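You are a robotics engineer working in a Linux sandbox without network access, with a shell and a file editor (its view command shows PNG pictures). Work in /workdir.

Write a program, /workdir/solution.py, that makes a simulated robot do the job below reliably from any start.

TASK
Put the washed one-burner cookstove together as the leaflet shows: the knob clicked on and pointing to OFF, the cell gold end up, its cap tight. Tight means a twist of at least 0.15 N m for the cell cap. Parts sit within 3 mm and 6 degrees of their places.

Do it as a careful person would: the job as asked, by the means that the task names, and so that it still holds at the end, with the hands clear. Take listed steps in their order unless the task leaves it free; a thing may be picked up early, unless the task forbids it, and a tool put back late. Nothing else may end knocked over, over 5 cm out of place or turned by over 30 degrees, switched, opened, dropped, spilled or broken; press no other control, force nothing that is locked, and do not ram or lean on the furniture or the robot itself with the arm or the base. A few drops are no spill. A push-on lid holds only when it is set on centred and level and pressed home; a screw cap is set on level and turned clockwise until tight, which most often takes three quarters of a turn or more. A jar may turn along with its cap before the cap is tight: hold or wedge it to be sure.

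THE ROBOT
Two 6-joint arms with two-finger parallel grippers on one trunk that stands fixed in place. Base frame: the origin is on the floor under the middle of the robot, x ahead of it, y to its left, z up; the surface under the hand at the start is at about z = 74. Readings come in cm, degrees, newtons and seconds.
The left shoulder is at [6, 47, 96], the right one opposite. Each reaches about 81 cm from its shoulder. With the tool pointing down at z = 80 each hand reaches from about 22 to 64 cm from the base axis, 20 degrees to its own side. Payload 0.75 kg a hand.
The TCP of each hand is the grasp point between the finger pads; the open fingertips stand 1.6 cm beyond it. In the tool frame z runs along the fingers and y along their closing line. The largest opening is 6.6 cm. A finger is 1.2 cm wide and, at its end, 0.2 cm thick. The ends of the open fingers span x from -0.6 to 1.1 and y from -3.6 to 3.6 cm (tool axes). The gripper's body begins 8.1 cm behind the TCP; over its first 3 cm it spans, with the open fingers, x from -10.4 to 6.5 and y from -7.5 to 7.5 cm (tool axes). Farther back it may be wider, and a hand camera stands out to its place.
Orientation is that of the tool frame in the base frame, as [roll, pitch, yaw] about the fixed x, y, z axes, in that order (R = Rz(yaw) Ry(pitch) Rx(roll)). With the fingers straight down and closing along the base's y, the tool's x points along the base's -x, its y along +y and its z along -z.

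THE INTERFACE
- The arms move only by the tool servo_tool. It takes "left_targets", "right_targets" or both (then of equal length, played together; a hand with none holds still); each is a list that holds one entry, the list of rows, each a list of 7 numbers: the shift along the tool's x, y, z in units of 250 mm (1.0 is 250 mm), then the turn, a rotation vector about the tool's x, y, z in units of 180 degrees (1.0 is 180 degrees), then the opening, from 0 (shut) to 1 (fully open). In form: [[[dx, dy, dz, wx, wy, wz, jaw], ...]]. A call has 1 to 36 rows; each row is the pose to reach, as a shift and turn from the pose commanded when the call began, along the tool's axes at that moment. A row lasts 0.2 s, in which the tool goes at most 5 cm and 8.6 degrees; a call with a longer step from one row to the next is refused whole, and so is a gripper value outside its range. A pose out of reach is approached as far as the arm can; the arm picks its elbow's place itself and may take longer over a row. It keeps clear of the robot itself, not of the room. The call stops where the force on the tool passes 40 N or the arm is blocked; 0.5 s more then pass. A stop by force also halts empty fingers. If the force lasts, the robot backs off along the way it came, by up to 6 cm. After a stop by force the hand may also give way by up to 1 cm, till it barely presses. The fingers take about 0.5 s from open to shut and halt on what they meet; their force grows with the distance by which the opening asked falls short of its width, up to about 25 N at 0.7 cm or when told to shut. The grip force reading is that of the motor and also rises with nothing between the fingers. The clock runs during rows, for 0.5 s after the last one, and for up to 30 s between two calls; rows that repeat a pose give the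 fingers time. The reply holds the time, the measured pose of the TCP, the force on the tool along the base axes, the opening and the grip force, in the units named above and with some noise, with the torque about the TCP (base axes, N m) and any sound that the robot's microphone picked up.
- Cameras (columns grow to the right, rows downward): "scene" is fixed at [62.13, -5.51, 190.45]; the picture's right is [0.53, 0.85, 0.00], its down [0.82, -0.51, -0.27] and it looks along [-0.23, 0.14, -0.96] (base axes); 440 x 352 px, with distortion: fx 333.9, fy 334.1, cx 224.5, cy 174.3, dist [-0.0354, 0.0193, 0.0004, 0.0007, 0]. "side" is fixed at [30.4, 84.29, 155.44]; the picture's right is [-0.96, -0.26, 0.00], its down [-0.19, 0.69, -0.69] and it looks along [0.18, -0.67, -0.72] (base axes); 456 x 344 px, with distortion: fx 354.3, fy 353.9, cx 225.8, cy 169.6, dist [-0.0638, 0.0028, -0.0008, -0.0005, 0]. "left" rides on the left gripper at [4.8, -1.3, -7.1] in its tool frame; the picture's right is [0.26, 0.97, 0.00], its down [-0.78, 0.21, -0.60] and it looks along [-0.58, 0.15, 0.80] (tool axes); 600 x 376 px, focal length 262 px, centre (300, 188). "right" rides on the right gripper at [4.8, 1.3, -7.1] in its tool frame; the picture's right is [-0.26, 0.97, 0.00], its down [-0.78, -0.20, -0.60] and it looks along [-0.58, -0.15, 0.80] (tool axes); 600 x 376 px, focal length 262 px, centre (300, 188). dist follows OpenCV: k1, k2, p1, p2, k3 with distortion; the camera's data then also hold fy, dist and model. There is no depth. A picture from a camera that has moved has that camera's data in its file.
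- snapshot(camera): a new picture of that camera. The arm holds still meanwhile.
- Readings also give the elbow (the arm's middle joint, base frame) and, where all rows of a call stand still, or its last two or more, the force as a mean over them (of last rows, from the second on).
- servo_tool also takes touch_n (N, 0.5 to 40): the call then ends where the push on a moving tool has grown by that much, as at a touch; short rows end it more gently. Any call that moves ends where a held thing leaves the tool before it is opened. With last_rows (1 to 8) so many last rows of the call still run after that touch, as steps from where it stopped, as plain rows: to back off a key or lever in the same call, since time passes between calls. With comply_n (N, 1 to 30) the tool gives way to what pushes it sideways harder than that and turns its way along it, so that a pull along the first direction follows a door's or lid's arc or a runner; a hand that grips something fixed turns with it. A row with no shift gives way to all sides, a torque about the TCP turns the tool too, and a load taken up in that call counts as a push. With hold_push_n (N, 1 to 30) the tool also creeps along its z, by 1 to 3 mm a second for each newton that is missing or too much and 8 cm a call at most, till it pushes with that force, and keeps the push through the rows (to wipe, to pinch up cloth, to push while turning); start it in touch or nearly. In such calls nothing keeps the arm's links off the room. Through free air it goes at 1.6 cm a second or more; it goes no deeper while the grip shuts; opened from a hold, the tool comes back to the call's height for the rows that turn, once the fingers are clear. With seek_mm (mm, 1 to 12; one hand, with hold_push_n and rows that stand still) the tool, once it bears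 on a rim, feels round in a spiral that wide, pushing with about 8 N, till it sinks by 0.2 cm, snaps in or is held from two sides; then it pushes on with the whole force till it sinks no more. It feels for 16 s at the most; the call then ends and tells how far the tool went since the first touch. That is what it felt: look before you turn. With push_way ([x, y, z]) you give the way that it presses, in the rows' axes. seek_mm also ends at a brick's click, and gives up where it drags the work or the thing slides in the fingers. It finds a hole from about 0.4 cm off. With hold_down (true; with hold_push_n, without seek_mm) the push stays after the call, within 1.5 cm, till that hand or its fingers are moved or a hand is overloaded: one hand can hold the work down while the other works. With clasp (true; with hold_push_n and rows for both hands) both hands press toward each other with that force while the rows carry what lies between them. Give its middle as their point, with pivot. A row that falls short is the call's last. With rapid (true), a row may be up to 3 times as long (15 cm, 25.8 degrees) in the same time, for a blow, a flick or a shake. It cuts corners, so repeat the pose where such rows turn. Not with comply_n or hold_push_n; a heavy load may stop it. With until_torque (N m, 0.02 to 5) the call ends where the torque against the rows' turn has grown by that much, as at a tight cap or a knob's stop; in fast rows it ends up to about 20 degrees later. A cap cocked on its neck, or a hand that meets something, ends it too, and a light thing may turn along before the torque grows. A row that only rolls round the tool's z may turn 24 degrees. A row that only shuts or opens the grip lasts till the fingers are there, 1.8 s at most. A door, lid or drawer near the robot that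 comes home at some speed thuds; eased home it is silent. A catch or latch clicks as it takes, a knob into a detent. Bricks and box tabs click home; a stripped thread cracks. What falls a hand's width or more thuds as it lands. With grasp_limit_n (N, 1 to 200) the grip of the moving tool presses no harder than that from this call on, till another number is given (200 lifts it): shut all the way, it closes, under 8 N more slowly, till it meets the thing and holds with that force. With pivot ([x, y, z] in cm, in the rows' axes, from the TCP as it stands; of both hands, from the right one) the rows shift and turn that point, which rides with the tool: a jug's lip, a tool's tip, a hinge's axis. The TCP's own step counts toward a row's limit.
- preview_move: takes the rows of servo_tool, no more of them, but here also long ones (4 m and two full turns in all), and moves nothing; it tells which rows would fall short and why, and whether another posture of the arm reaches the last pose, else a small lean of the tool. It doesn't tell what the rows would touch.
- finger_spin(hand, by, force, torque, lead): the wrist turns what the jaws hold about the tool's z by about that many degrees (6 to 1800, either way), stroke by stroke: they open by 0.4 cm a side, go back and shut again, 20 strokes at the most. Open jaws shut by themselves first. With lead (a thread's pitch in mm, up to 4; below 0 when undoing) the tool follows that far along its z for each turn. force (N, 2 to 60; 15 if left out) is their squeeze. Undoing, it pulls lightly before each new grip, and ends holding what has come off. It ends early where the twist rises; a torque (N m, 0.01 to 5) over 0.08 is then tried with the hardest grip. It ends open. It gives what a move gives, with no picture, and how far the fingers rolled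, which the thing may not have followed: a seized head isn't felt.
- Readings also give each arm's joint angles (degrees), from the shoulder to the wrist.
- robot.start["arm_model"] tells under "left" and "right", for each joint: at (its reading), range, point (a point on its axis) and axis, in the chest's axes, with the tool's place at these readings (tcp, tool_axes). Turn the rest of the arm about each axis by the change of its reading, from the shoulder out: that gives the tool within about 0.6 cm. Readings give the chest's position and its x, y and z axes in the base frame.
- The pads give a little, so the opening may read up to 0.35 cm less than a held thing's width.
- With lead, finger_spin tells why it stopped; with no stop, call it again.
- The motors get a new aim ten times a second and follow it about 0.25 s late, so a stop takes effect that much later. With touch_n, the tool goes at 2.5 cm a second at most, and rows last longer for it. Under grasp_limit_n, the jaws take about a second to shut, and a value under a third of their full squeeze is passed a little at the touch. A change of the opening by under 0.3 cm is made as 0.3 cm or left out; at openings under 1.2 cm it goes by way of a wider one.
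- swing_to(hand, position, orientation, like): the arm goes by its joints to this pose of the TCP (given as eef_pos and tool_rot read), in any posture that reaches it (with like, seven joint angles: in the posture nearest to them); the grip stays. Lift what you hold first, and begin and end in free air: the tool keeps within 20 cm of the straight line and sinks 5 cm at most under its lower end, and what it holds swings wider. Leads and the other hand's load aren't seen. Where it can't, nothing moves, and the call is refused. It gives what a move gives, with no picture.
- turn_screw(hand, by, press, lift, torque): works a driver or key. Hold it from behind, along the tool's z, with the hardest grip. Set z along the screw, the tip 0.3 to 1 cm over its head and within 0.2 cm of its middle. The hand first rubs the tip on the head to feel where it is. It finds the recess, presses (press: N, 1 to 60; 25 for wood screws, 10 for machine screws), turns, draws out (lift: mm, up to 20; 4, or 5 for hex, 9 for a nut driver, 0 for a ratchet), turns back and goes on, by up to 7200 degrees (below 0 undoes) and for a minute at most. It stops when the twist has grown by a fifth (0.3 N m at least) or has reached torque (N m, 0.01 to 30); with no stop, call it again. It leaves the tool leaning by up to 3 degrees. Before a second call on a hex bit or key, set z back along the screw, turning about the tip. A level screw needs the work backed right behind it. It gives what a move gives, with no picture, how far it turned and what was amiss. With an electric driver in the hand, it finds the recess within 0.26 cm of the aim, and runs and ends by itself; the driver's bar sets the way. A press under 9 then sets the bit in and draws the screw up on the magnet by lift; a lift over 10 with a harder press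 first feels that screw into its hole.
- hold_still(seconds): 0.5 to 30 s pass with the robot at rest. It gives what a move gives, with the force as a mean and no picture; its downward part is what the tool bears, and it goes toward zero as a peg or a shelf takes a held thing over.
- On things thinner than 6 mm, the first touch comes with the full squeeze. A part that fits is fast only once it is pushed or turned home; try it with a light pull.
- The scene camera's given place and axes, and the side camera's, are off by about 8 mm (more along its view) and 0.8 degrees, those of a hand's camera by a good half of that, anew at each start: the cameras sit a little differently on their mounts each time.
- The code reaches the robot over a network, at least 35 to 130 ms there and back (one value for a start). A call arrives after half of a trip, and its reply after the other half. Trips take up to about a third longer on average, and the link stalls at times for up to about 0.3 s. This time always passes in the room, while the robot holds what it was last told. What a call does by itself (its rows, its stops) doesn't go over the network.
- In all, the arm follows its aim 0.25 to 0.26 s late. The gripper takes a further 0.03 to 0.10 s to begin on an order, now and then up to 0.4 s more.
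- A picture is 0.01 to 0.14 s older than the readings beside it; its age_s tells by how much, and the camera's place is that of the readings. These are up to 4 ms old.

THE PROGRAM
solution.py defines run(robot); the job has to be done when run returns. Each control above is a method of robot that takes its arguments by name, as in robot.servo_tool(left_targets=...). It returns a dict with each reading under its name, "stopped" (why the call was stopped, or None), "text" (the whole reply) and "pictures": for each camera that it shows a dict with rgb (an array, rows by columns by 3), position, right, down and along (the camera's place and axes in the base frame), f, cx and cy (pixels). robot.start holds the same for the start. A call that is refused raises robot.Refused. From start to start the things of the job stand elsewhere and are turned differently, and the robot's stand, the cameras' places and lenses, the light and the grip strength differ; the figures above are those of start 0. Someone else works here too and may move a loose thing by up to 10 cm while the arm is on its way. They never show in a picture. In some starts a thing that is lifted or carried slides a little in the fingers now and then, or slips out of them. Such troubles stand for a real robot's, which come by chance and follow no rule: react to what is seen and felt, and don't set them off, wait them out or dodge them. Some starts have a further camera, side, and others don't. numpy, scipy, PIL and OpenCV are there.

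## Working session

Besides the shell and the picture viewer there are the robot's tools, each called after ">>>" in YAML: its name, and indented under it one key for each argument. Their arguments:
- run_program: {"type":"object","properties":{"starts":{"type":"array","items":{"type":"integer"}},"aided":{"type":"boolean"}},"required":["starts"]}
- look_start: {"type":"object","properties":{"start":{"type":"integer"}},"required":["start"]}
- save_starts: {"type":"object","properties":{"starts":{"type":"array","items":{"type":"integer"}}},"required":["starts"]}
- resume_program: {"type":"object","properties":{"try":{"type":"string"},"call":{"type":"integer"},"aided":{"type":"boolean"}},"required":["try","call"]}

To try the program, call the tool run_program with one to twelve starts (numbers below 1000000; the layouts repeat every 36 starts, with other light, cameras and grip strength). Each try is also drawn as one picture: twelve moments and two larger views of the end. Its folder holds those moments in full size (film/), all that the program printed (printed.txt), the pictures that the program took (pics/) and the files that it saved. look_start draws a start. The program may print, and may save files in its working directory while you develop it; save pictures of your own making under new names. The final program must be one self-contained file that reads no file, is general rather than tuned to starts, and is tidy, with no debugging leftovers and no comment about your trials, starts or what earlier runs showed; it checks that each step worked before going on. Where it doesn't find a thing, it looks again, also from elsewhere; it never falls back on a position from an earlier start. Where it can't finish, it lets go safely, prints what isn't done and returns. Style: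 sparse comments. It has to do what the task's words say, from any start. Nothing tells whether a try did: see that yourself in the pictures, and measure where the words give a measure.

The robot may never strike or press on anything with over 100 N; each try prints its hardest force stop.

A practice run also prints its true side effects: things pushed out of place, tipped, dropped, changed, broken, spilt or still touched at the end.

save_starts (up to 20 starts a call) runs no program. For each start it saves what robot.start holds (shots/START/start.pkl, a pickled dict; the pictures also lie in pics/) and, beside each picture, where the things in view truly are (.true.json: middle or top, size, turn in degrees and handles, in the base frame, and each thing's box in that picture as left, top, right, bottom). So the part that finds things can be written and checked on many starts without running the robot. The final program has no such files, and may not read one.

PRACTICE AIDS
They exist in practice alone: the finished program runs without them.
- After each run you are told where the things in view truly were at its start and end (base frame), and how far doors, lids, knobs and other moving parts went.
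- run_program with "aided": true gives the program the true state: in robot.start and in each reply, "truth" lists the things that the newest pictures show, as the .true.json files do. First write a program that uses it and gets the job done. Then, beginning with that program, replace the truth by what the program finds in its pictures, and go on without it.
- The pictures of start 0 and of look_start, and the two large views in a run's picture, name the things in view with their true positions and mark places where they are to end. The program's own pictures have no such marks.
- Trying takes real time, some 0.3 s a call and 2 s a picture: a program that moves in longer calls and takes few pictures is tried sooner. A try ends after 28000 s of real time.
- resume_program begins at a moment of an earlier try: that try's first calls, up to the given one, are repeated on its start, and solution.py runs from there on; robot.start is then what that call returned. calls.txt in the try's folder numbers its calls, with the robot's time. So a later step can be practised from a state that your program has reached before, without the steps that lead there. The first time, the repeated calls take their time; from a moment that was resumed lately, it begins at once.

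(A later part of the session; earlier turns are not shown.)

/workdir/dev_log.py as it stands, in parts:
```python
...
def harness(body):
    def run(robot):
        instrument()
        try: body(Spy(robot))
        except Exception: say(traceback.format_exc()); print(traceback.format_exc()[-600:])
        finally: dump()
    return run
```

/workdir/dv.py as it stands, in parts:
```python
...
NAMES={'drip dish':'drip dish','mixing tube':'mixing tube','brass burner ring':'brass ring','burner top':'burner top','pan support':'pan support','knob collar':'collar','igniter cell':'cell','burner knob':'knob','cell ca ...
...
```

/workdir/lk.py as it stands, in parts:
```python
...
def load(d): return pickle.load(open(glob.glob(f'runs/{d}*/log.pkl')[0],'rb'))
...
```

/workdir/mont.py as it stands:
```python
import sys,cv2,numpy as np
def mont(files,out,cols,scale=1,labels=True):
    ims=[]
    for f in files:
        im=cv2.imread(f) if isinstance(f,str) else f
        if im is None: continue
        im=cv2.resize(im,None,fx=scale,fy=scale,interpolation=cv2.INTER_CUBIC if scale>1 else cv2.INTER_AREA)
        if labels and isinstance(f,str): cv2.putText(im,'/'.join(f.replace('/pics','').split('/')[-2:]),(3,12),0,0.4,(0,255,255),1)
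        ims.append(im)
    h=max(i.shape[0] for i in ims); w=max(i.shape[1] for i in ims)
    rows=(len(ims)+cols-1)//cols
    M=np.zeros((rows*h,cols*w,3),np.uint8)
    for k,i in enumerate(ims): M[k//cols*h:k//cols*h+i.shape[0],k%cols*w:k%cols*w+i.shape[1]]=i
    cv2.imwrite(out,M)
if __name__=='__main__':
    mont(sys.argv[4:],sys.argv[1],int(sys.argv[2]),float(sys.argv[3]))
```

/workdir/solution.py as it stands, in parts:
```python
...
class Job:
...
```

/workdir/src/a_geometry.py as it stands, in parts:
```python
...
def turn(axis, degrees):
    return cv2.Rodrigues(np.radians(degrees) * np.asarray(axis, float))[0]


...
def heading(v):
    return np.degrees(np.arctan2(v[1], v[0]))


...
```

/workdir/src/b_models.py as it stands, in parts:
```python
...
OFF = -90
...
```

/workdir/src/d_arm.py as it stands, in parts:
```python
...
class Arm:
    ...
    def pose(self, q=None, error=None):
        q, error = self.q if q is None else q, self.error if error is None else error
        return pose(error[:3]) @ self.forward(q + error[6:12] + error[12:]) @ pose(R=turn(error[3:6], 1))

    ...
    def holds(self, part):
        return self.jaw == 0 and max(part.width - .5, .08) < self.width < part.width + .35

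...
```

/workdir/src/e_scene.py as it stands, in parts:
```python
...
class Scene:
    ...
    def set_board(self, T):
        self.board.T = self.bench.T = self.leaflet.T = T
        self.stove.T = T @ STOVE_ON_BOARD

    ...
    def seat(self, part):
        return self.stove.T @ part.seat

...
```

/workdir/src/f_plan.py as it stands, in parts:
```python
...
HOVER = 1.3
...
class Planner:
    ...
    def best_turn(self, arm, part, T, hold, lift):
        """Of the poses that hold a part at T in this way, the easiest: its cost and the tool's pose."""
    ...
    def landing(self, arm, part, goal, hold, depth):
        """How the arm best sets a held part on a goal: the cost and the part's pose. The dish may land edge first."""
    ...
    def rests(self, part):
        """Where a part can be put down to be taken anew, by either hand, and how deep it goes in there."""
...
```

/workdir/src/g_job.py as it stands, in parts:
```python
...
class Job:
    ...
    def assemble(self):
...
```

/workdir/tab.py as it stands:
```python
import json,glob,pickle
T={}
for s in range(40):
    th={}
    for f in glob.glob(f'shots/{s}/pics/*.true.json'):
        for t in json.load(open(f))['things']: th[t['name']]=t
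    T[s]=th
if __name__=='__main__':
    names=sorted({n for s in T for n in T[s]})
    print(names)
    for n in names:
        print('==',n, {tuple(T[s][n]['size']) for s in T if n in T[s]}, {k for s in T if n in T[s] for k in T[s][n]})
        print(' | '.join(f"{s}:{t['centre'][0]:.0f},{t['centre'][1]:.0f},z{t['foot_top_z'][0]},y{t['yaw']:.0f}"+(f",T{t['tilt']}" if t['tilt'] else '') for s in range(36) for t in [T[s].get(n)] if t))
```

```bash
cd /workdir && cat src/f_plan.py src/g_job.py
```

```text
# ---------------------------------------------------------------- planning

def box_points(*spans, gap=1.4):
    axes = [np.linspace(a, b, int(np.ceil((b - a) / gap)) + 1) for a, b in spans]
    return np.array([p for p in itertools.product(*axes) if any(v in span for v, span in zip(p, spans))])


def hand_points(side, jaw):
    """Points on the hand, and the room that each of them needs."""
    blade = np.array([np.linspace(a, b, 12) for a, b in zip(*np.split(FINGERS[1][0].corners, 2))]).reshape(-1, 3)
    one = np.vstack([blade, FINGER_ROOT]) + Y * jaw / 2
    points = np.vstack([one, one * (1, -1, 1), HAND_BODY, HAND_CAMERA * (1, -side, 1)])
    return points, np.interp(-points[:, 2], (-1.6, 6), (.05, .75))


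FINGER_ROOT = box_points((-2.6, 3), (.6, 3), (-6.4, -5))
HAND_CAMERA = box_points((4.2, 6.4), (.4, 2.4), (-8.8, -6.8))
HAND_BODY = np.vstack([box_points((-2.6, 2.6), (-7.5, 7.5), (-10.6, -7.9)),
                       box_points((-10.4, -5), (-2.4, 2.4), (-14, -10.1)),
                       box_points((-4.5, 3), (-3, 3), (-22, -12), gap=2.6)])
STANDOFF = 3.5
HOVER = 1.3
SHORT = .35
REGRIP_COST = 8.


def leaning(way, tilt):
    return turn(Z, way) @ turn(Y, -tilt) @ DOWN


def backed(T, distance):
    return T @ pose(-distance * Z)


def jaw_for(part):
    return min(part.width + 1.5, OPENING)


def holds(part):
    """The ways to take a part: how awkward each is, and the tool's pose in the part's frame."""
    def pinch(tilt, x=0):
        R = leaning(0, tilt)
        tip = (x + .35 * R[0, 2], 0, part.tips + .5 * abs(R[0, 2]))
        return pose(tip - R @ TIP, R)

    if part.name == 'drip dish':
        turns = [leaning(0, 33) @ turn(Z, spin) for spin in (90, -90)]
        return [(0, pose((-6.52, 0, part.tips) - R @ TIP, R)) for R in turns]
    tilts = (0, 6, 12, 18, 24, 30, 35, 40, 45, -10, -20, -30, -40, -50, -60)
    ways = [((tilt / 22) ** 2, pinch(tilt, -4.5 * (part.name == 'pan support'))) for tilt in tilts]
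    if part.name == 'knob':
        ways += [(cost, pose(R=turn(Z, 180)) @ hold) for cost, hold in ways]
    return ways


class Planner:
    """Chooses hands, grips and ways that are in reach and clear of the scene."""

    def __init__(self, scene, arms):
        self.scene, self.arms = scene, arms

    def room(self, arm, T, jaw, without=None, loaded=False):
        points, needs = hand_points(arm.side, jaw)
        if loaded:
            points = np.vstack([points, carry(arm.grip, arm.load.corners)])
            needs = np.r_[needs, np.zeros(len(points) - len(needs))]
        points = carry(T, points)
        return min((body.distance(points) - needs).min() for body in self.scene.bodies(without))

    def strain(self, arm, T):
        q = arm.posture(T)
        spare = np.minimum(q - LOWEST, HIGHEST - q)
        if spare.min() < 0:
            return np.inf
        return (np.clip(1 - spare / 16, 0, 1) ** 2).sum() * 3 + (q[3] / 60) ** 2 + (q[5] / 130) ** 2

    def best_turn(self, arm, part, T, hold, lift):
        """Of the poses that hold a part at T in this way, the easiest: its cost and the tool's pose."""
        options = []
        for spin in range(0, 360, part.period or 15):
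            tool = T @ pose(R=turn(Z, spin)) @ hold
            if tool[2, 2] < -.3 and arm.reaches(tool):
                options.append((max(self.strain(arm, t) for t in (tool, raised(tool, lift), backed(tool, STANDOFF))), tool))
        best = np.inf, None
        for strain, tool in sorted(options, key=lambda option: option[0]):
            if strain >= best[0]:
                break
            room = self.room(arm, tool, jaw_for(part), part)
            if room > 0:
                wide = min(self.room(arm, backed(tool, d), jaw_for(part) + .6, part) for d in (.7, STANDOFF))
                cost = strain + 5 * max(0, .5 - wide)
                if wide > -.25 and cost < best[0]:
                    best = cost, tool
        return best

    def landing(self, arm, part, goal, hold, depth):
        """How the arm best sets a held part on a goal: the cost and the part's pose. The dish may land edge first."""
        out = unit(hold[:3, 2] * (1, 1, 0))
        for tilt in (0, 4, 7, 10, 12) if part.name == 'drip dish' else (0,):
            tipped = turned_about(hold, -6.2 * out, turn(np.cross(out, Z), tilt))
            cost, tool = self.best_turn(arm, part, raised(goal, SHORT), tipped, depth + HOVER - SHORT)
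            if tool is not None:
                return cost, raised(tool, -SHORT) @ inv(hold)
        return np.inf, None

    def rests(self, part):
        """Where a part can be put down to be taken anew, by either hand, and how deep it goes in there."""
        if part.name == 'drip dish':
            return []
        if part.name == 'pan support':
            return [(self.scene.seat(part) @ pose(R=turn(Z, yaw)), part.depth) for yaw in (30, 45, 60)]
        yaws = (OFF, OFF - 40, OFF + 40) if part.period else (0,)
        poses = [self.scene.stove.T @ pose((-14.8, y, 0), turn(Z, yaw)) for y in (-2.2, 1) for yaw in yaws]
        others = self.scene.bodies(part, self.scene.stove)
        return [(T, 0) for T in poses if all(b.distance(carry(T, part.corners)).min() > .6 for b in others)]

    def move(self, part):
        """The next move of a part: the arm, the tool's pose to take it, and its rest, or None for its seat."""
        ways = [(arm, hold) for arm in self.arms for _, hold in holds(part)]
        awkward = np.array([cost for _ in self.arms for cost, _ in holds(part)])
        taking = [self.best_turn(arm, part, part.T, hold, part.lift) for arm, hold in ways]
        take = awkward + [cost for cost, _ in taking]
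        put = np.array([self.landing(arm, part, self.scene.seat(part), hold, part.depth)[0] for arm, hold in ways])
        options = [((take + put).min(), (take + put).argmin(), None)]
        if options[0][0] > REGRIP_COST:
            for rest, depth in self.rests(part):
                there = np.array([self.best_turn(arm, part, rest, hold, depth + HOVER)[0] if useful else np.inf
                                  for (arm, hold), useful in zip(ways, np.isfinite(np.minimum(take, put)))])
                options.append(((take + there).min() + (there + awkward + put).min() + REGRIP_COST,
                                (take + there).argmin(), (rest, depth)))
        cost, k, rest = min(options, key=lambda option: option[0])
        self.cost = cost
        if np.isinf(cost):
            raise Setback('no grip in reach takes it to its seat')
        return ways[k][0], taking[k][1], rest

    def upright_grip(self, part):
        """The arm and the tool's pose that take a part most nearly from above."""
        options = [(4 * awkward + cost, arm, tool) for arm in self.arms for awkward, hold in holds(part)
                   for cost, tool in [self.best_turn(arm, part, part.T, hold, 0)]]
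        cost, arm, tool = min(options, key=lambda option: option[0])
        if np.isinf(cost):
            raise Setback('it is out of reach')
        return arm, tool

    def stroke(self, part):
        """The arm and the tool's pose from which a part can be turned far clockwise, and by how many degrees."""
        options = []
        for arm, (awkward, hold) in itertools.product(self.arms, holds(part)[:5]):
            tools = [part.T @ pose(R=turn(Z, -spin)) @ hold for spin in range(0, 360, 10)]
            strains = [max(self.strain(arm, T), self.strain(arm, backed(T, STANDOFF))) for T in tools]
            free = [np.isfinite(strain) and self.room(arm, T, jaw_for(part), part) > 0 for T, strain in zip(tools, strains)]
            for first in range(36):
                span = 10 * ((free[first:] + free[:first] + [False]).index(False) - 1)
                options.append((span - 60 * awkward - 10 * min(strains), arm, tools[first], span))
        _, arm, tool, span = max(options, key=lambda option: option[0])
        if span < 30:
            raise Setback('it is out of reach')
        return arm, tool, span

    def lifted(self, arm, T, height):
        """The posture with the TCP at least that high, drawn in as far as its reach asks."""
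        T = raised(T, max(0, height - T[2, 3]))
        wrist = backed(T, HAND)[:3, 3] - arm.shoulder - arm.error[:3]
        excess = max(0, np.hypot(*wrist[:2]) - np.sqrt(59.3 ** 2 - wrist[2] ** 2))
        return np.clip(arm.posture(pose(-excess * unit(wrist * (1, 1, 0))) @ T), LOWEST, HIGHEST)

    def way(self, arm, goal):
        """Postures that lead to the goal over whatever stands between."""
        start, end, options = arm.pose(), arm.posture(goal), []
        low = min(start[2, 3], goal[2, 3])
        for height in (None, *np.arange(low + 2, max(low + 8, 104), 2.5)):
            knots = [self.lifted(arm, T, height) for T in (start, goal) if height] + [end]
            poses = [arm.pose(q) for a, b in zip([arm.q] + knots, knots)
                     for q in np.linspace(a, b, int(np.abs((b - a) * (1, 1, 1, .4, .4, .3)).max() / 1.5) + 2)]
            rooms = np.array([self.room(arm, T, max(arm.jaw, arm.width), arm.load, bool(arm.load)) for T in poses])
            gone = np.r_[0, np.cumsum([np.linalg.norm(b[:2, 3] - a[:2, 3]) for a, b in zip(poses, poses[1:])])]
            needed = np.minimum(1.6, np.minimum(rooms[0] + .25 * gone, rooms[-1] + .25 * (gone[-1] - gone)) - .3)
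            options.append(((rooms - needed).min(), knots))
            if options[-1][0] > 0:
                break
        return max(options, key=lambda option: option[0])[1]

    def viewpoint(self, arm, point, distance, way):
        """A pose from which the camera sees a point between the fingers, looking about that way."""
        options = []
        for swerve, tilt in itertools.product(range(-60, 61, 20), (-20, -10, 0, 10, 20, 30)):
            R = leaning(way + swerve, tilt)
            T = pose(point - R @ (TIP + unit(TIP - arm.mount[:3, 3]) * distance), R)
            options.append((self.strain(arm, T) + (swerve / 25) ** 2 + (tilt / 15 + .4) ** 2, T))
        for cost, T in sorted(options, key=lambda option: option[0]):
            if np.isfinite(cost) and self.room(arm, T, OPENING) > 1.2:
                return T


# ---------------------------------------------------------------- the job

# Places on the left half of the board to look at, and the way to look.
ROUND = (((-8, 4), -40), ((-12, 22), 0), ((4, 24), -70), ((2, 42), -10), ((-14, 40), -80))
ASIDE = [0 * Z, 0 * Z, *(turn(Z, way) @ X * (.11 + way / 6000) for way in range(0, 720, 100))]
TIGHT = .28


class Lost(Setback):
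    """A part is not where it was thought to be."""


class Job:
    def __init__(self, robot):
        self.robot, self.scene = robot, Scene()
        self.arms = [Arm(robot, 'left'), Arm(robot, 'right')]
        self.planner = Planner(self.scene, self.arms)
        self.last_seen, self.twists = {}, []

    def park(self, arm):
        home = pose((33, 44 * arm.side, 103), leaning(-6 * arm.side, 0))
        if np.linalg.norm(offset(home, arm.pose())[:3]) > 6:
            arm.sweep(*self.planner.way(arm, home))

    def travel(self, arm, T):
        for other in self.arms:
            if other is not arm:
                self.park(other)
        arm.sweep(*self.planner.way(arm, T), pace=.7 if arm.load else 1)
        arm.fall_in_step()
        arm.set_jaw(arm.jaw)

    def overview(self):
        return View(self.robot.snapshot(camera='scene')['pictures']['scene'])

    def look(self, arm):
        view = arm.view()
        if arm.load:
            self.scene.place_load(arm, view)
        self.scene.place_camera(arm, view)
        return view

    def look_at(self, arm, point, distance, way):
        T = self.planner.viewpoint(arm, point, distance, way)
        if T is None:
            return []
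        arm.jaw = OPENING
        self.travel(arm, T)
        return [self.look(arm)]

    def find_stove(self):
        scene = self.scene
        if not scene.find_board([View(self.robot.start['pictures']['scene'])]):
            raise Setback('the stove is not in sight')
        for arm in self.arms:
            scene.take_bearings(arm, arm.view(self.robot.start['pictures'][arm.name]))

    def look_round(self):
        views = []
        for arm in self.arms:
            for (x, y), way in ROUND:
                views += self.look_at(arm, carry(self.scene.board.T, (x, y * arm.side, 1)), 19, way * arm.side)
        return views

    def search(self, part, last):
        """Looks for a part where it was last, then wherever the scene camera shows its like, then all round."""
        scene, views = self.scene, []

        def found_near(place):
            point = np.r_[place, scene.ground(place) + 1]
            for arm in sorted(self.arms, key=lambda arm: np.linalg.norm(point - arm.shoulder)):
                way = heading(point - arm.shoulder)
                new = self.look_at(arm, point, 15, way - 35) + self.look_at(arm, point, 15, way + 35)
                if new:
                    views.extend(new)
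                    scene.find_parts(views, [part])
                    break
            return part.T is not None

        if last is not None and found_near(last[:2]):
            return
        for arm in self.arms:
            self.park(arm)
        if any(found_near(place) for place in scene.spots(part, [Survey(self.overview(), scene.bodies())])[:3]):
            return
        scene.find_parts(views + self.look_round(), [part])
        if part.T is None:
            raise Setback('it is nowhere to be seen')

    def grasp(self, arm, part, tool):
        hold = inv(part.T) @ tool
        arm.jaw = min(jaw_for(part) + .6, OPENING)
        self.travel(arm, backed(tool, STANDOFF))
        view = self.look(arm)
        if not part.fitted:
            before = part.T
            if self.scene.settle(part, view) < SEEN:
                part.T = before
                raise Lost('it is not where it was seen')
            if self.planner.room(arm, part.T @ hold, jaw_for(part), part) < -.2 or not arm.reaches(part.T @ hold, -6):
                raise Setback('it needs another grip')
        tool, arm.jaw = part.T @ hold, jaw_for(part)
        for gap, within in ((1.9, .12), (0, .18)):
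            arm.glide(backed(tool, gap))
            arm.trim(TIP, carry(backed(tool, gap), TIP), within)
        if np.linalg.norm(carry(arm.pose(), TIP) - carry(tool, TIP)) > .5:
            raise Lost('the fingers met something on their way')
        arm.set_jaw(0)
        if not arm.holds(part):
            raise Lost('the fingers did not close on it')

    def take(self, arm, part, tool):
        across = (inv(tool) @ part.T)[1, 3]
        self.grasp(arm, part, tool)
        part.fitted = False
        arm.load, arm.grip = part, inv(arm.pose()) @ part.T
        arm.grip[1, 3] = across
        arm.glide(raised(arm.pose(), part.lift), step=.6)
        self.look(arm)

    def put(self, arm, rest):
        """Sets the load on a rest or, with none, on its seat; where it catches on the rim, it tries a little aside."""
        scene, part = self.scene, arm.load
        seat = scene.seat(part), part.depth
        for target in (rest or seat, *self.planner.rests(part)):
            _, goal = self.planner.landing(arm, part, target[0], inv(arm.grip), target[1])
            if goal is not None:
                break
        else:
            raise Setback('it lies badly in the fingers')
        on_stove, depth = inv(scene.stove.T) @ goal, target[1]
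        self.travel(arm, raised(goal, depth + HOVER) @ inv(arm.grip))
        self.look(arm)
        for aside in ASIDE:
            arm.glide(raised(scene.stove.T @ pose(aside) @ on_stove, depth + .35) @ inv(arm.grip), step=.3)
            self.look(arm)
            goal = scene.stove.T @ pose(aside) @ on_stove
            if np.linalg.norm(offset(goal, part.T)[3:]) > 2.5:
                arm.glide(raised(goal, depth + .35) @ inv(arm.grip), step=.3)
            arm.trim(arm.grip[:3, 3], goal[:3, 3] + (depth + .3) * Z, .06 if depth else .3)
            if arm.lower(goal) < max(.45, depth - 1):
                break
        else:
            raise Setback('it does not go into its seat')
        self.let_go(arm, part)
        view = self.look(arm)
        if (scene.check_seat(part, view) if target is seat else scene.settle(part, view)) < SEEN:
            raise Lost('it did not stay where it was put')

    def let_go(self, arm, part):
        arm.load = None
        arm.set_jaw(max(jaw_for(part), arm.width))
        arm.glide(backed(arm.pose(), STANDOFF), step=.6)

    def fit_part(self, part):
        if part.T is None:
            self.search(part, self.last_seen.get(part))
        arm, rest = next((arm for arm in self.arms if arm.load), None), None
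        if arm is None:
            arm, tool, rest = self.planner.move(part)
            self.take(arm, part, tool)
        self.put(arm, rest)

    def click_on(self, knob):
        """Presses the knob, harder step by step, till it is heard to snap on."""
        arm, tool = self.planner.upright_grip(knob)
        self.grasp(arm, knob, tool)
        seat = self.scene.seat(knob)
        arm.glide(raised(turned_about(arm.pose(), seat[:3, 3], turn_onto(knob.T[:3, 0], seat[:3, 0])), -.4))
        for depth in (.7, .6, .5, .5, .5, .5, .5):
            if not arm.heard_snap:
                arm.press(depth)
        arm.relax()
        self.let_go(arm, knob)

    def tighten(self, cap):
        """One stroke of screwing the cap down; tells whether it ended with the cap tight."""
        arm, tool, span = self.planner.stroke(cap)
        self.grasp(arm, cap, tool)
        width, grown = arm.width, 0
        while span > 0 and grown < TIGHT and arm.width > width - .25:
            step = min(span, 5 if self.twists and self.twists[-1] - np.median(self.twists[:12]) > .1 else 20)
            self.twists.append(arm.twist(cap.T[:3, 3], step))
            grown, span = self.twists[-1] - np.median(self.twists[:12]), span - step
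            cap.T = raised(cap.T, -THREAD_PITCH * step / 360)
        arm.relax()
        self.let_go(arm, cap)
        return grown >= TIGHT

    def recover(self, part, lost):
        """Gets the hands clear after a setback, with the part if it is still held."""
        for arm in self.arms:
            if arm.load and not arm.holds(part):
                arm.load, lost = None, True
            if arm.pose()[2, 3] < 95:
                if arm.load:
                    arm.glide(raised(arm.pose(), part.lift))
                else:
                    self.let_go(arm, part)
            arm.fall_in_step()
        if lost and part.T is not None and not part.fitted:
            self.last_seen[part], part.T = part.middle(), None

    def finish(self, part):
        """Works on one part till it is on the stove as it should be, or the tries are spent."""
        setback = None
        for arm in self.arms:
            arm.heard_snap = False
        for _ in range(16):
            try:
                if setback:
                    setback, lost = None, isinstance(setback, Lost)
                    self.recover(part, lost)
                if not part.fitted:
                    self.fit_part(part)
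                elif part.name == 'knob' and not any(arm.heard_snap for arm in self.arms):
                    self.click_on(part)
                elif part.name != 'cap' or self.tighten(part):
                    return True
            except Setback as why:
                print(f'{part.name}: {why}')
                setback = why
        return False

    def assemble(self):
        self.find_stove()
        self.scene.find_parts(self.look_round(), self.scene.parts)
        for part in self.scene.parts:
            if not self.finish(part):
                break
        for arm in self.arms:
            self.park(arm)


def run(robot):
    Job(robot).assemble()
```

```bash
cd /workdir && cat dev_log.py mk.py h6.py lk.py dv.py; cat dev_a.py; ls runs | tail
```

```text
import pickle, time, traceback
np.set_printoptions(suppress=True, precision=2, linewidth=200)
TNAMES={'drip dish':'drip dish','mixing tube':'mixing tube','brass burner ring':'brass ring','burner top':'burner top','pan support':'pan support','knob collar':'collar','igniter cell':'cell','burner knob':'knob','cell cap':'cap','one-burner stove body':'stove','burner parts board':'board','burner leaflet':'leaflet'}
class Dev:
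    states={}; lines=[]; sends=[]; looks=[]; truth={}; calls=0; t=0; job=None; depth=0; last=None; start=None
def say(*a):
    Dev.lines.append(f'{Dev.calls:4d} {Dev.t:6.1f} '+'  '*Dev.depth+' '.join(str(x) for x in a))
def note_truth(r):
    t=r.get('truth')
    if t:
        for e in (t['things'] if isinstance(t,dict) else t):
            if e['name'] in TNAMES: Dev.truth[TNAMES[e['name']]]=dict(e,call=Dev.calls)
class Spy:
    def __init__(self,robot): self.r=robot; self.start=robot.start; self.Refused=robot.Refused; note_truth(robot.start); Dev.start=dict(robot.start)
    def __getattr__(self,name):
        f=getattr(self.r,name)
        def call(**k):
            if Dev.job and hasattr(Dev.job,'planner'): Dev.states[Dev.calls]=save_state(Dev.job)
            r=f(**k); Dev.calls+=1; Dev.t=r.get('t',Dev.t); note_truth(r); Dev.last=r
            extra={a:b for a,b in r.items() if not a.startswith(('left','right','chest')) and a not in('t','text','pictures','truth') and b}
            text=[l for l in r['text'].split('\n') if l and not l.startswith(('left_','right_','chest','t:','truth','left joints allow','right joints allow'))]
            if name!='snapshot' and (extra or text): say('**',name,extra,text)
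            return r
        return call
def world():
    sc=Dev.job.scene
    return pose((*Dev.truth['board']['centre'][:2],75.2))@inv(sc.board.T) if 'board' in Dev.truth else np.eye(4)
def versus(p):
    sc=Dev.job.scene
    if p.T is None: return p.name+' unknown'
    rel=inv(sc.seat(p))@p.T; s=f'{p.name} seat {rel[:3,3]} tilt {turn_vector(turn_onto(Z,rel[:3,2]))[:2].round(1)}'+(f' yaw {wrap(heading(rel[:3,0]),p.period):.1f}' if p.period else '')
    e=Dev.truth.get(p.name)
    if e and e['call']>=Dev.calls-1: s+=f" | true {e['centre']} T{e['tilt']} y{e['yaw']} err {carry(world(),p.middle())-e['centre']}"
    return s
def trace(cls,name,after=None,before=None):
    f=getattr(cls,name)
    def g(self,*a,**k):
        if before: say('>',name,before(self,*a,**k)); Dev.depth+=1
        try: r=f(self,*a,**k)
        except Setback as e:
            if not hasattr(e,'told'): say('!! Setback',name,e); e.told=1
            raise
        finally:
            if before: Dev.depth-=1
        if after: say(name,after(self,r,*a,**k))
        return r
    setattr(cls,name,g)
def state(a):
    s=f"lag {(a.ordered-a.read)[:3,3]} F {a.reading('wrist_force').round()} w {a.width:.2f}"
    if a.load: s+=f" load {(inv(Dev.job.scene.seat(a.load))@a.load.T)[:3,3]}"
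    return s
def after_look(job,view,arm):
    sc=job.scene
    Dev.looks.append(dict(call=Dev.calls,arm=arm.name,picture=Dev.last['pictures'][arm.name],T=view.T,mount=arm.mount,width=arm.width,q=arm.q,error=arm.error.copy(),load=arm.load and arm.load.name,
        poses={b.name:b.T for b in sc.bodies()},fitted=[p.name for p in sc.parts if p.fitted],truth=dict(Dev.truth),prior=Dev.prior))
    return f"#{len(Dev.looks)-1} {arm.name} q {arm.q.round()} cam {Dev.cam}"+(' '+versus(arm.load) if arm.load else '')
def instrument():
    init=Job.__init__
    def init2(self,robot): Dev.job=self; init(self,robot)
    Job.__init__=init2
    pc=Scene.place_camera
    def place_camera(self,arm,view):
        T0=arm.pose(); Dev.prior=(view.T,arm.camera_doubt()); o=pc(self,arm,view); Dev.cam=f'{o:.2f} {offset(arm.pose(),T0)}'; return o
    Scene.place_camera=place_camera
    trace(Job,'look',after_look)
    send=Arm.send
    def send2(a,orders,**k):
        q0,o0=a.q,a.joints(a.ordered); send(a,orders,**k)
        Dev.sends.append(dict(call=Dev.calls,arm=a.name,q0=q0,q=a.q,orders=np.array([o0]+[a.joints(T) for T in orders]),load=a.load and a.load.name,F=a.reading('wrist_force'),M=a.reading('moment'),by=[f.name for f in traceback.extract_stack()]))
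    Arm.send=send2
    trace(Arm,'glide',lambda s,r,T,*a,**k:f'miss {offset(s.pose(),T)} '+state(s))
    trace(Arm,'press',lambda s,r,d:f'{d} '+state(s))
    trace(Arm,'relax',lambda s,r:state(s))
    trace(Arm,'twist',lambda s,r,c,d:f'{d} q7 {s.q[5]:.0f} M {r:.2f} '+state(s)+f' tip {carry(s.pose(),TIP)-c}')
    trace(Arm,'lower',lambda s,r,g:f'left {r:.2f}',lambda s,g:'')
    trace(Scene,'check_seat',lambda s,r,p,v:f'{r:.2f} fitted {p.fitted} '+versus(p))
    trace(Planner,'stroke',lambda s,r,p:f'{r[0].name} tilt {angle(r[1][:3,2],-Z):.0f} span {r[2]}')
    trace(Job,'search',None,lambda s,p,l:p.name)
    trace(Job,'recover',None,lambda s,p,l:f'{p.name} {l}')
    trace(Job,'finish',lambda s,r,p:f'{p.name} {r}')
    trace(Arm,'trim',lambda s,r,p,g,w:f'miss {carry(s.pose(),p)-g} '+state(s),lambda s,p,g,w:carry(s.pose(),p)-g)
    trace(Arm,'set_jaw',lambda s,r,w,**k:f'{w:.1f} '+state(s))
    trace(Job,'travel',lambda s,r,a,T:f'{a.name} to {T[:3,3]} tilt {angle(T[:3,2],-Z):.0f} miss {offset(a.pose(),T)} '+state(a))
    trace(Scene,'settle',lambda s,r,p,v:f'{r:.2f} '+versus(p))
    trace(Scene,'place_load',lambda s,r,a,v:f'{r:.2f} grip moved {offset(a.grip,Dev.grip)}',lambda s,a,v:setattr(Dev,'grip',a.grip) or '')
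    trace(Scene,'find_parts',lambda s,r,v,w:'\n'+'\n'.join(versus(p) for p in w),lambda s,v,w:[p.name for p in w])
    trace(Planner,'move',lambda s,r,p:f'{p.name} {r[0].name} tilt {angle(r[1][:3,2],-Z):.0f} cost {s.cost:.1f} rest {r[2] is not None}')
    trace(Job,'grasp',None,lambda s,a,p,t:p.name)
def save_state(job):
    sc=job.scene; plain=lambda o:{k:v for k,v in o.__dict__.items() if k in('T','fitted','done','error','doubt','friction','jaw','grip','ordered','mount','out_of_step','twists','heard_snap')}
    return pickle.dumps(([plain(o) for o in (job,*job.arms,sc.board,sc.stove,sc.bench,sc.leaflet,*sc.parts)],[a.load and a.load.name for a in job.arms],Dev.truth,Dev.calls))
def resume(robot,blob):
    things,loads,Dev.truth,Dev.calls=pickle.loads(bytes.fromhex(blob)); Arm.find_mount=lambda s:None
    job=Job(robot); sc=job.scene
    for o,d in zip((job,*job.arms,sc.board,sc.stove,sc.bench,sc.leaflet,*sc.parts),things): o.__dict__.update(d)
    for a,l in zip(job.arms,loads): a.load=l and [p for p in sc.parts if p.name==l][0]
    return job
def dump():
    pickle.dump(Dev.states,open('states.pkl','wb'))
    open('log.txt','w').write('\n'.join(l for l in Dev.lines if not l.endswith('> place_load '))+'\n')
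    pickle.dump((Dev.start,Dev.looks),open('log.pkl','wb')); pickle.dump(Dev.sends,open('sends.pkl','wb'))
def from_truth(job):
    Wi=inv(world())
    for p in job.scene.parts:
        e=Dev.truth.get(p.name)
        if e and not e['tilt']: p.T=Wi@pose((*e['centre'][:2],e['foot_top_z'][0]),turn(Z,e['yaw']))
def harness(body):
    def run(robot):
        instrument()
        try: body(Spy(robot))
        except Exception: say(traceback.format_exc()); print(traceback.format_exc()[-600:])
        finally: dump()
    return run
import sys,glob,pickle
s=''.join(open(f).read() for f in sorted(glob.glob('src/*.py')))+open('dev_log.py').read()
if len(sys.argv)>2: s+="STATE='%s'\n"%pickle.load(open(glob.glob(f'runs/{sys.argv[2]}*/states.pkl')[0],'rb'))[int(sys.argv[3])].hex()
s+=open(sys.argv[1]).read(); compile(s,'s','exec'); open('solution.py','w').write(s)
from dv import *
from tab import T as TR
for s in map(int,sys.argv[1:]):
    class R: pass
    R.start=pickle.load(open(f'shots/{s}/start.pkl','rb')); job=Job(R); sc=job.scene
    tr={NAMES[k]:v for k,v in TR[s].items()}; sc.set_board(pose((*tr['board']['centre'][:2],75.2)))
    for p in sc.parts:
        e=tr.get(p.name)
        if e: p.T=pose((*e['centre'][:2],e['foot_top_z'][0] if not e['tilt'] else 75.2),turn(Z,e['yaw']))
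    out=[]; t=time.time()
    for p in sc.parts:
        if p.T is None: continue
        txt=p.name[-4:]+':'
        for k in range(3):
            try: arm,tool,rest=job.planner.move(p)
            except Setback: txt+='FAIL'; break
            txt+=f'{arm.name[0]}{angle(tool[:3,2],-Z):.0f}({job.planner.cost:.0f})'
            if rest is None: break
            p.T=rest
        p.T=sc.seat(p); out.append(txt)
    print(s,tr['board']['centre'][:2],' '.join(out),round(time.time()-t))
from dv import *
def load(d): return pickle.load(open(glob.glob(f'runs/{d}*/log.pkl')[0],'rb'))
def rebuild(L):
    sc=Scene()
    for b in (sc.board,sc.stove,sc.bench,sc.leaflet,*sc.parts): b.T=L['poses'].get(b.name)
    for p in sc.parts: p.fitted=p.name in L['fitted']
    v=View(L['picture']); v.T=L['T']; v.riders=[Body('finger',FINGERS[s],inv(L['mount'])@pose(Y*s*L['width']/2)) for s in FINGERS]
    return sc,v
if __name__=='__main__':
    start,looks=load(sys.argv[1]); ims=[]; k=float(sys.argv[2]); raw='r' in sys.argv[3]; cols=int(sys.argv[3].strip('r'))
    for i in map(int,sys.argv[4:]):
        sc,v=rebuild(looks[i])
        outs=[] if raw else [Outline(v,b,sc.bodies(),isinstance(b,Part)) for b in (sc.board,sc.stove,*sc.parts) if b.T is not None]
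        im=draw(v,outs,k); cv2.putText(im,str(i),(5,18),0,.6,(0,255,255),2); ims.append(im)
    mont(ims,'v/a.png',cols)
import glob,pickle,time,sys
for f in sorted(glob.glob('src/*.py')): exec(compile(open(f).read(),f,'exec'))
from mont import mont
np.set_printoptions(suppress=True,precision=2,linewidth=200)
NAMES={'drip dish':'drip dish','mixing tube':'mixing tube','brass burner ring':'brass ring','burner top':'burner top','pan support':'pan support','knob collar':'collar','igniter cell':'cell','burner knob':'knob','cell cap':'cap','one-burner stove body':'stove','burner parts board':'board','burner leaflet':'leaflet'}
def draw(view,outs,k=2,box=None,gamma=0.7):
    im=cv2.resize((255*(view.rgb[:,:,::-1].clip(0,255)/255)**gamma).astype(np.uint8),None,fx=k,fy=k,interpolation=cv2.INTER_CUBIC)
    for o in outs:
        if o.view is not view or not len(o.points): continue
        o.search(2); m,t=o.misses(1.5)
        for p,tt,c in zip(o.pixels()[0],t,o.crease):
            cv2.circle(im,tuple(np.round(((p+.5)*k-.5)*16).astype(int).clip(-99999,99999).tolist()),10,((255,200,0) if c else (0,255,0)) if tt>(.15 if c else .3) else (0,0,255),-1,cv2.LINE_AA,4)
    if box: im=im[max(0,int(box[1]*k)):int(box[3]*k),max(0,int(box[0]*k)):int(box[2]*k)]
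    return np.ascontiguousarray(im)
def body(robot):
    job=Job(robot); job.find_stove(); sc=job.scene
    for arm in job.arms[1:]:
        for (x,y),way in ROUND[:3]: job.look_at(arm,carry(sc.board.T,(x,y*arm.side,1)),19,way*arm.side)
    robot.snapshot(camera='scene')
    from_truth(job)
    for part in sc.parts[5:]:
        arm,tool,rest=job.planner.move(part)
        job.take(arm,part,tool)
        goal=job.aim(arm,sc.seat(part),part.depth)
        arm.lower(goal[:3,3],part.depth); job.look(arm)
        if part.name=='knob':
            for k in range(12):
                arm.shove(-.4*Z)
                if k%2: job.look(arm)
                if arm.reading('wrist_force')[2]>30 or 'click' in arm.reply['text']: break
            arm.shove(Z*(.8-(arm.ordered-arm.read)[2,3])); job.look(arm)
        if part.name=='cap':
            arm.shove(-.3*Z)
            for k in range(5):
                r=robot.finger_spin(hand=arm.name,by=180,force=15,torque=.2,lead=3); arm.note(r); arm.load=None; job.look(arm); say(versus(part))
            return
        job.let_go(arm)
        part.T=sc.seat(part)
        q=sc.refit(part,[job.look(arm)],give((.2,.2,.01),(.1,.1,3)),(8,4,3,2))
        say('DONE',round(q,2),versus(part)); part.fitted=True
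run=harness(body)
012_start3
013_start7
014_start14
014_start5
015_start27
016_start1
017_start4
018_start4
019_start4
020_start4
```

```bash
cd /workdir && sed -i 's/p.T=rest$/p.T=rest[0]/' h6.py && (python3 h6.py 27 0 19 8 7 25 > /tmp/a.txt & python3 h6.py 1 4 6 11 16 20 > /tmp/b.txt; wait; cat /tmp/a.txt /tmp/b.txt)
```

```text
27 [45.0, 3.0] dish:r33(1) tube:l18(1) ring:l18(2)  top:l20(2) port:l12(1) llar:r18(1) knob:r20(2) cell:r0(0) cap:r0(0) 3
0 [45.0, 8.0] dish:r33(1) tube:l6(0) ring:l6(0)  top:l6(1) port:l0(0) llar:r30(4) knob:r30(8) cell:r0(0) cap:r0(0) 4
19 [45.0, 13.0] dish:r33(1) tube:l0(0) ring:l0(0)  top:l0(0) port:l0(0) llar:l12(3) knob:r24(11)l0(0) cell:r12(0) cap:r12(1) 4
8 [45.0, -2.0] dish:r33(1) tube:r24(2) ring:l24(3)  top:l24(3) port:l24(2) llar:r6(0) knob:r10(1) cell:r0(0) cap:r0(0) 3
7 [50.0, 8.0] dish:r33(1) tube:l18(1) ring:l18(2)  top:l18(2) port:l12(0) llar:r40(5) knob:r18(10)l0(1) cell:r6(0) cap:r6(1) 3
25 [50.0, 3.0] dish:r33(1) tube:l24(2) ring:l24(3)  top:l24(3) port:l24(2) llar:r24(3) knob:r30(5) cell:r0(0) cap:r0(0) 3
1 [50.0, -2.0] dish:r33(1) tube:l35(4) ring:l35(4)  top:l35(4) port:l40(6) llar:r12(1) knob:r20(2) cell:r0(0) cap:r0(0) 3
4 [50.0, -7.0] dish:r33(1) tube:r30(3) ring:l45(6)  top:l45(6) port:l30(12)r12(0) llar:r6(0) knob:r10(1) cell:r0(0) cap:r0(0) 3
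6 [55.0, -7.0] dish:r33(1) tube:r30(2) ring:l24(12)r30(2)  top:l24(12)r30(2) port:l45(15)r24(2) llar:r12(0) knob:r24(3) cell:r0(0) cap:r0(0) 4
11 [55.0, 3.0] dish:r33(1) tube:l35(4) ring:l35(4)  top:l35(4) port:l35(4) llar:r35(4) knob:r18(12)l12(1) cell:r6(0) cap:r6(0) 3
16 [55.0, 8.0] dish:r33(5) tube:l30(3) ring:l30(3)  top:l30(3) port:l24(2) llar:r45(8) knob:FAIL cell:r18(1) cap:r12(1) 3
20 [55.0, 13.0] dish:r33(6) tube:l18(1) ring:l18(2)  top:l18(2) port:l12(0) llar:r35(12)l6(0) knob:l24(4) cell:r24(2) cap:r24(3) 3
```

```bash
cd /workdir && cat > h7.py <<'E'
from dv import *
from tab import T as TR
s=int(sys.argv[1])
class R: pass
R.start=pickle.load(open(f'shots/{s}/start.pkl','rb')); job=Job(R); sc=job.scene; pl=job.planner
tr={NAMES[k]:v for k,v in TR[s].items()}; sc.set_board(pose((*tr['board']['centre'][:2],75.2)))
for p in sc.parts:
    e=tr.get(p.name)
    if e: p.T=pose((*e['centre'][:2],e['foot_top_z'][0] if not e['tilt'] else 75.2),turn(Z,e['yaw'])); print(p.name,e['centre'],e['yaw'],e['tilt'])
for p in sc.parts:
    if p.name==sys.argv[2]: break
    p.T=sc.seat(p)
for arm in job.arms:
    for c,h in holds(p):
        print(arm.name,round(c,1),round(heading((-h[2,2],h[0,2]))),round(pl.best_turn(arm,p,p.T,h,p.lift)[0],1),round(pl.landing(arm,p,sc.seat(p),h,p.depth)[0],1),[round(pl.best_turn(arm,p,r,h,d+HOVER)[0],1) for r,d in pl.rests(p)])
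E
python3 h7.py 16 knob
```

```text
drip dish [60.7, -31.8, 76.0] -99.0 0
mixing tube [44.0, 27.5, 78.1] -90.0 0
brass ring [37.8, 36.3, 75.9] -175.0 30
burner top [40.2, 44.1, 76.1] 93.0 0
pan support [59.0, 43.3, 78.7] 180.0 0
collar [48.5, -12.0, 76.3] -90.0 0
knob [39.7, -12.6, 76.6] 55.0 0
cell [48.1, -35.2, 76.5] -128.0 0
cap [48.1, -25.3, 76.4] -30.0 0
left 0.0 0 inf 0.2 [np.float64(0.2), np.float64(0.4), np.float64(0.3), np.float64(0.1), np.float64(0.4), np.float64(0.0)]
left 0.1 6 inf 0.2 [np.float64(0.1), np.float64(0.5), np.float64(0.0), np.float64(0.1), inf, np.float64(0.0)]
left 0.3 12 inf 0.2 [np.float64(0.2), np.float64(1.1), np.float64(0.0), np.float64(0.2), np.float64(3.2), np.float64(0.0)]
left 0.7 18 inf 0.3 [np.float64(0.2), inf, np.float64(0.0), np.float64(0.3), inf, np.float64(0.0)]
left 1.2 24 inf 0.5 [np.float64(0.4), inf, np.float64(0.0), np.float64(0.4), np.float64(2.7), np.float64(0.0)]
left 1.9 30 inf 0.7 [np.float64(0.6), inf, np.float64(0.0), np.float64(0.7), inf, np.float64(0.1)]
left 2.5 35 inf 1.0 [np.float64(0.8), inf, np.float64(0.9), np.float64(0.9), inf, np.float64(1.5)]
left 3.3 40 inf 1.3 [np.float64(1.1), inf, inf, np.float64(1.2), np.float64(1.6), inf]
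left 4.2 45 inf 1.6 [np.float64(1.5), inf, inf, np.float64(1.6), inf, inf]
left 0.2 -10 inf 0.1 [inf, np.float64(0.5), inf, np.float64(0.6), np.float64(0.4), inf]
left 0.8 -20 inf 0.3 [inf, np.float64(1.8), inf, inf, np.float64(0.4), inf]
left 1.9 -30 inf inf [inf, inf, inf, inf, np.float64(0.6), inf]
left 3.3 -40 inf inf [inf, inf, inf, inf, np.float64(1.1), inf]
left 5.2 -50 inf inf [inf, inf, inf, inf, np.float64(3.1), inf]
left 7.4 -60 inf inf [inf, inf, inf, inf, inf, inf]
left 0.0 0 inf 1.0 [np.float64(1.1), np.float64(0.6), inf, np.float64(1.1), np.float64(1.2), inf]
left 0.1 -6 inf 1.0 [np.float64(3.4), np.float64(0.6), inf, np.float64(1.1), np.float64(0.6), inf]
left 0.3 -12 inf 1.1 [inf, np.float64(0.8), inf, np.float64(1.8), np.float64(0.6), inf]
left 0.7 -18 inf 1.1 [inf, np.float64(1.4), inf, inf, np.float64(0.7), inf]
left 1.2 -24 inf 2.2 [inf, np.float64(2.8), inf, inf, np.float64(0.8), inf]
left 1.9 -30 inf inf [inf, inf, inf, inf, np.float64(1.0), inf]
left 2.5 -35 inf inf [inf, inf, inf, inf, np.float64(1.1), inf]
left 3.3 -40 inf inf [inf, inf, inf, inf, np.float64(1.5), inf]
left 4.2 -45 inf inf [inf, inf, inf, inf, np.float64(2.0), inf]
left 0.2 10 inf 0.9 [np.float64(1.0), np.float64(1.1), inf, np.float64(1.0), np.float64(2.7), inf]
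left 0.8 20 inf 0.9 [np.float64(1.0), inf, inf, np.float64(0.9), inf, inf]
left 1.9 30 inf 0.9 [np.float64(1.0), inf, inf, np.float64(1.0), inf, np.float64(4.0)]
left 3.3 40 inf 1.1 [np.float64(1.2), inf, inf, np.float64(1.2), inf, inf]
left 5.2 50 inf 1.5 [np.float64(1.6), inf, inf, np.float64(1.6), inf, inf]
left 7.4 60 inf 2.0 [inf, inf, inf, np.float64(2.2), inf, inf]
right 0.0 0 0.0 inf [inf, inf, inf, inf, inf, inf]
right 0.1 6 0.0 inf [inf, inf, inf, inf, inf, inf]
right 0.3 12 0.0 inf [inf, inf, inf, inf, inf, inf]
right 0.7 18 0.1 inf [inf, inf, inf, inf, inf, inf]
right 1.2 24 1.5 inf [inf, inf, inf, inf, inf, inf]
right 1.9 30 inf inf [inf, inf, inf, inf, inf, inf]
right 2.5 35 inf inf [inf, inf, inf, inf, inf, inf]
right 3.3 40 inf inf [inf, inf, inf, inf, inf, inf]
right 4.2 45 inf inf [inf, inf, inf, inf, inf, inf]
right 0.2 -10 0.0 inf [inf, inf, inf, inf, inf, inf]
right 0.8 -20 inf inf [inf, inf, inf, inf, inf, inf]
right 1.9 -30 inf inf [np.float64(1.4), inf, inf, inf, inf, inf]
right 3.3 -40 inf inf [np.float64(1.2), inf, inf, np.float64(1.7), inf, inf]
right 5.2 -50 inf inf [np.float64(1.5), inf, inf, np.float64(1.6), inf, inf]
right 7.4 -60 inf inf [np.float64(2.1), inf, inf, inf, inf, inf]
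right 0.0 0 inf inf [inf, inf, inf, inf, inf, inf]
right 0.1 -6 inf inf [inf, inf, inf, inf, inf, inf]
right 0.3 -12 inf inf [inf, inf, inf, inf, inf, inf]
right 0.7 -18 inf inf [inf, inf, inf, inf, inf, inf]
right 1.2 -24 inf inf [np.float64(3.7), np.float64(0.2), inf, inf, inf, inf]
right 1.9 -30 inf inf [np.float64(0.7), np.float64(0.0), inf, inf, np.float64(0.5), inf]
right 2.5 -35 inf inf [np.float64(0.5), np.float64(0.0), inf, np.float64(2.2), np.float64(0.1), inf]
right 3.3 -40 inf inf [np.float64(0.7), np.float64(0.2), inf, np.float64(1.2), np.float64(0.0), inf]
right 4.2 -45 inf inf [np.float64(1.0), np.float64(2.2), inf, np.float64(1.1), np.float64(1.0), inf]
right 0.2 10 4.6 inf [inf, inf, inf, inf, inf, inf]
right 0.8 20 2.8 inf [inf, inf, inf, inf, inf, inf]
right 1.9 30 inf inf [inf, inf, inf, inf, inf, inf]
right 3.3 40 inf inf [inf, inf, inf, inf, inf, inf]
right 5.2 50 inf inf [inf, inf, inf, inf, inf, inf]
right 7.4 60 inf inf [inf, inf, inf, inf, inf, inf]
```

```bash
cd /workdir && python3 - <<'E'
s=open('src/f_plan.py').read()
s=s.replace("yaws = (OFF, OFF - 40, OFF + 40) if part.period else (0,)","yaws = OFF + np.array((0, -40, 40, -140, 140) if part.period else (0,))")
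open('src/f_plan.py','w').write(s)
E
python3 h6.py 16 11 19
cat > dev_full.py <<'E'
def body(robot): Job(robot).assemble()
run=harness(body)
E
python3 mk.py dev_full.py
```

```text
16 [55.0, 8.0] dish:r33(5) tube:l30(3) ring:l30(3)  top:l30(3) port:l24(2) llar:r45(8) knob:r24(12)l0(1) cell:r18(1) cap:r12(1) 3
11 [55.0, 3.0] dish:r33(1) tube:l35(4) ring:l35(4)  top:l35(4) port:l35(4) llar:r35(4) knob:r18(12)l0(2) cell:r6(0) cap:r6(0) 3
19 [45.0, 13.0] dish:r33(1) tube:l0(0) ring:l0(0)  top:l0(0) port:l0(0) llar:l12(3) knob:r24(11)l0(0) cell:r12(0) cap:r12(1) 4
```

>>> run_program:
  starts: [0,20]
  aided: true

```text
start 0: the program ran to its end; ended at 361 s after 230 calls; force stops 0; side effects: gs bezel is still touched; picture: runs/021_start0/film.png
truly, at the start (base frame, cm): drip dish middle [55.5, -19.2, 76.0], turned 172.0 degrees; mixing tube middle [34.0, 27.5, 78.1], turned -90.0 degrees; brass burner ring middle [42.0, 47.7, 76.2], turned 82.0 degrees; burner top middle [29.0, 34.5, 76.1], turned 128.0 degrees; pan support middle [50.5, 34.0, 78.7], turned -90.0 degrees; knob collar middle [38.5, -12.0, 76.3], turned -90.0 degrees; igniter cell middle [38.7, -34.4, 76.5], turned 164.0 degrees; burner knob middle [28.9, -31.4, 76.6], turned -80.0 degrees; cell cap middle [41.4, -20.8, 76.4], turned 68.0 degrees; one-burner stove body middle [46.2, 6.8, 79.9], turned -90.0 degrees; burner parts board middle [45.0, 8.0, 75.7], turned -90.0 degrees
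truly, at the end (base frame, cm): drip dish middle [50.3, 8.2, 83.0], turned 149.0 degrees; mixing tube middle [50.2, 8.0, 82.9], turned -106.0 degrees; brass burner ring middle [50.2, 8.0, 86.1], turned 32.0 degrees; burner top middle [50.2, 8.0, 87.2], turned 72.0 degrees; pan support middle [50.1, 8.0, 85.7], turned -90.0 degrees; knob collar middle [33.3, -45.0, 101.5], turned 148.0 degrees; igniter cell middle [38.7, -34.4, 76.5], turned 164.0 degrees; burner knob middle [28.9, -31.4, 76.6], turned -80.0 degrees; cell cap middle [41.4, -20.8, 76.4], turned 68.0 degrees; roti box handle middle [42.5, -74.5, 76.1], turned -90.0 degrees; one-burner stove body middle [46.2, 6.8, 79.9], turned -90.0 degrees
brass ring: stopped in row 5 (left hand): the held thing left the tool; the commanded pose is now the measured one
collar: it lies badly in the fingers
collar: it lies badly in the fingers
collar: it lies badly in the fingers
collar: it lies badly in the fingers
collar: it lies badly in the fingers
collar: it lies badly in the fingers
collar: it lies badly in the fingers
collar: it lies badly in the fingers
collar: it lies badly in the fingers
collar: it lies badly in the fingers
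collar: it lies badly in the fingers
collar: it lies badly in the fingers
collar: it lies badly in the fingers
collar: it lies badly in the fingers
collar: it lies badly in the fingers
collar: it lies badly in the fingers

start 20: the program ran to its end; ended at 101 s after 51 calls; force stops 0; side effects: gs dish is still touched; picture: runs/021_start20/film.png
truly, at the start (base frame, cm): drip dish middle [68.0, -20.0, 76.0], turned 44.0 degrees; mixing tube middle [44.0, 32.5, 78.1], turned -90.0 degrees; brass burner ring middle [40.8, 42.1, 76.2], turned 47.0 degrees; burner top middle [51.0, 56.5, 74.9], turned 106.0 degrees; pan support middle [60.5, 39.0, 78.7], turned -90.0 degrees; knob collar middle [48.5, -7.0, 76.3], turned -90.0 degrees; igniter cell middle [51.3, -22.4, 77.7], turned -42.0 degrees; burner knob middle [41.4, -8.5, 76.6], turned -81.0 degrees; cell cap middle [37.1, -23.4, 75.9], turned 75.0 degrees; one-burner stove body middle [56.2, 11.8, 79.9], turned -90.0 degrees; burner parts board middle [55.0, 13.0, 75.7], turned -90.0 degrees
truly, at the end (base frame, cm): drip dish middle [34.0, -51.0, 98.5], turned -25.0 degrees; mixing tube middle [44.0, 32.5, 78.1], turned -90.0 degrees; brass burner ring middle [40.8, 42.1, 76.2], turned 47.0 degrees; burner top middle [51.0, 56.5, 74.9], turned 106.0 degrees; pan support middle [60.5, 39.0, 78.7], turned -90.0 degrees; knob collar middle [48.5, -7.0, 76.3], turned -90.0 degrees; igniter cell middle [51.3, -22.4, 77.7], turned -42.0 degrees; burner knob middle [41.4, -8.5, 76.6], turned -81.0 degrees; cell cap middle [37.1, -23.4, 75.9], turned 75.0 degrees; roti box handle middle [52.5, -69.5, 76.1], turned -90.0 degrees; one-burner stove body middle [56.2, 11.8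, 79.9], turned -90.0 degrees
drip dish: it lies badly in the fingers
drip dish: it lies badly in the fingers
drip dish: it lies badly in the fingers
drip dish: it lies badly in the fingers
drip dish: it lies badly in the fingers
drip dish: it lies badly in the fingers
drip dish: it lies badly in the fingers
drip dish: it lies badly in the fingers
drip dish: it lies badly in the fingers
drip dish: it lies badly in the fingers
drip dish: it lies badly in the fingers
drip dish: it lies badly in the fingers
drip dish: it lies badly in the fingers
drip dish: it lies badly in the fingers
drip dish: it lies badly in the fingers
drip dish: it lies badly in the fingers
```

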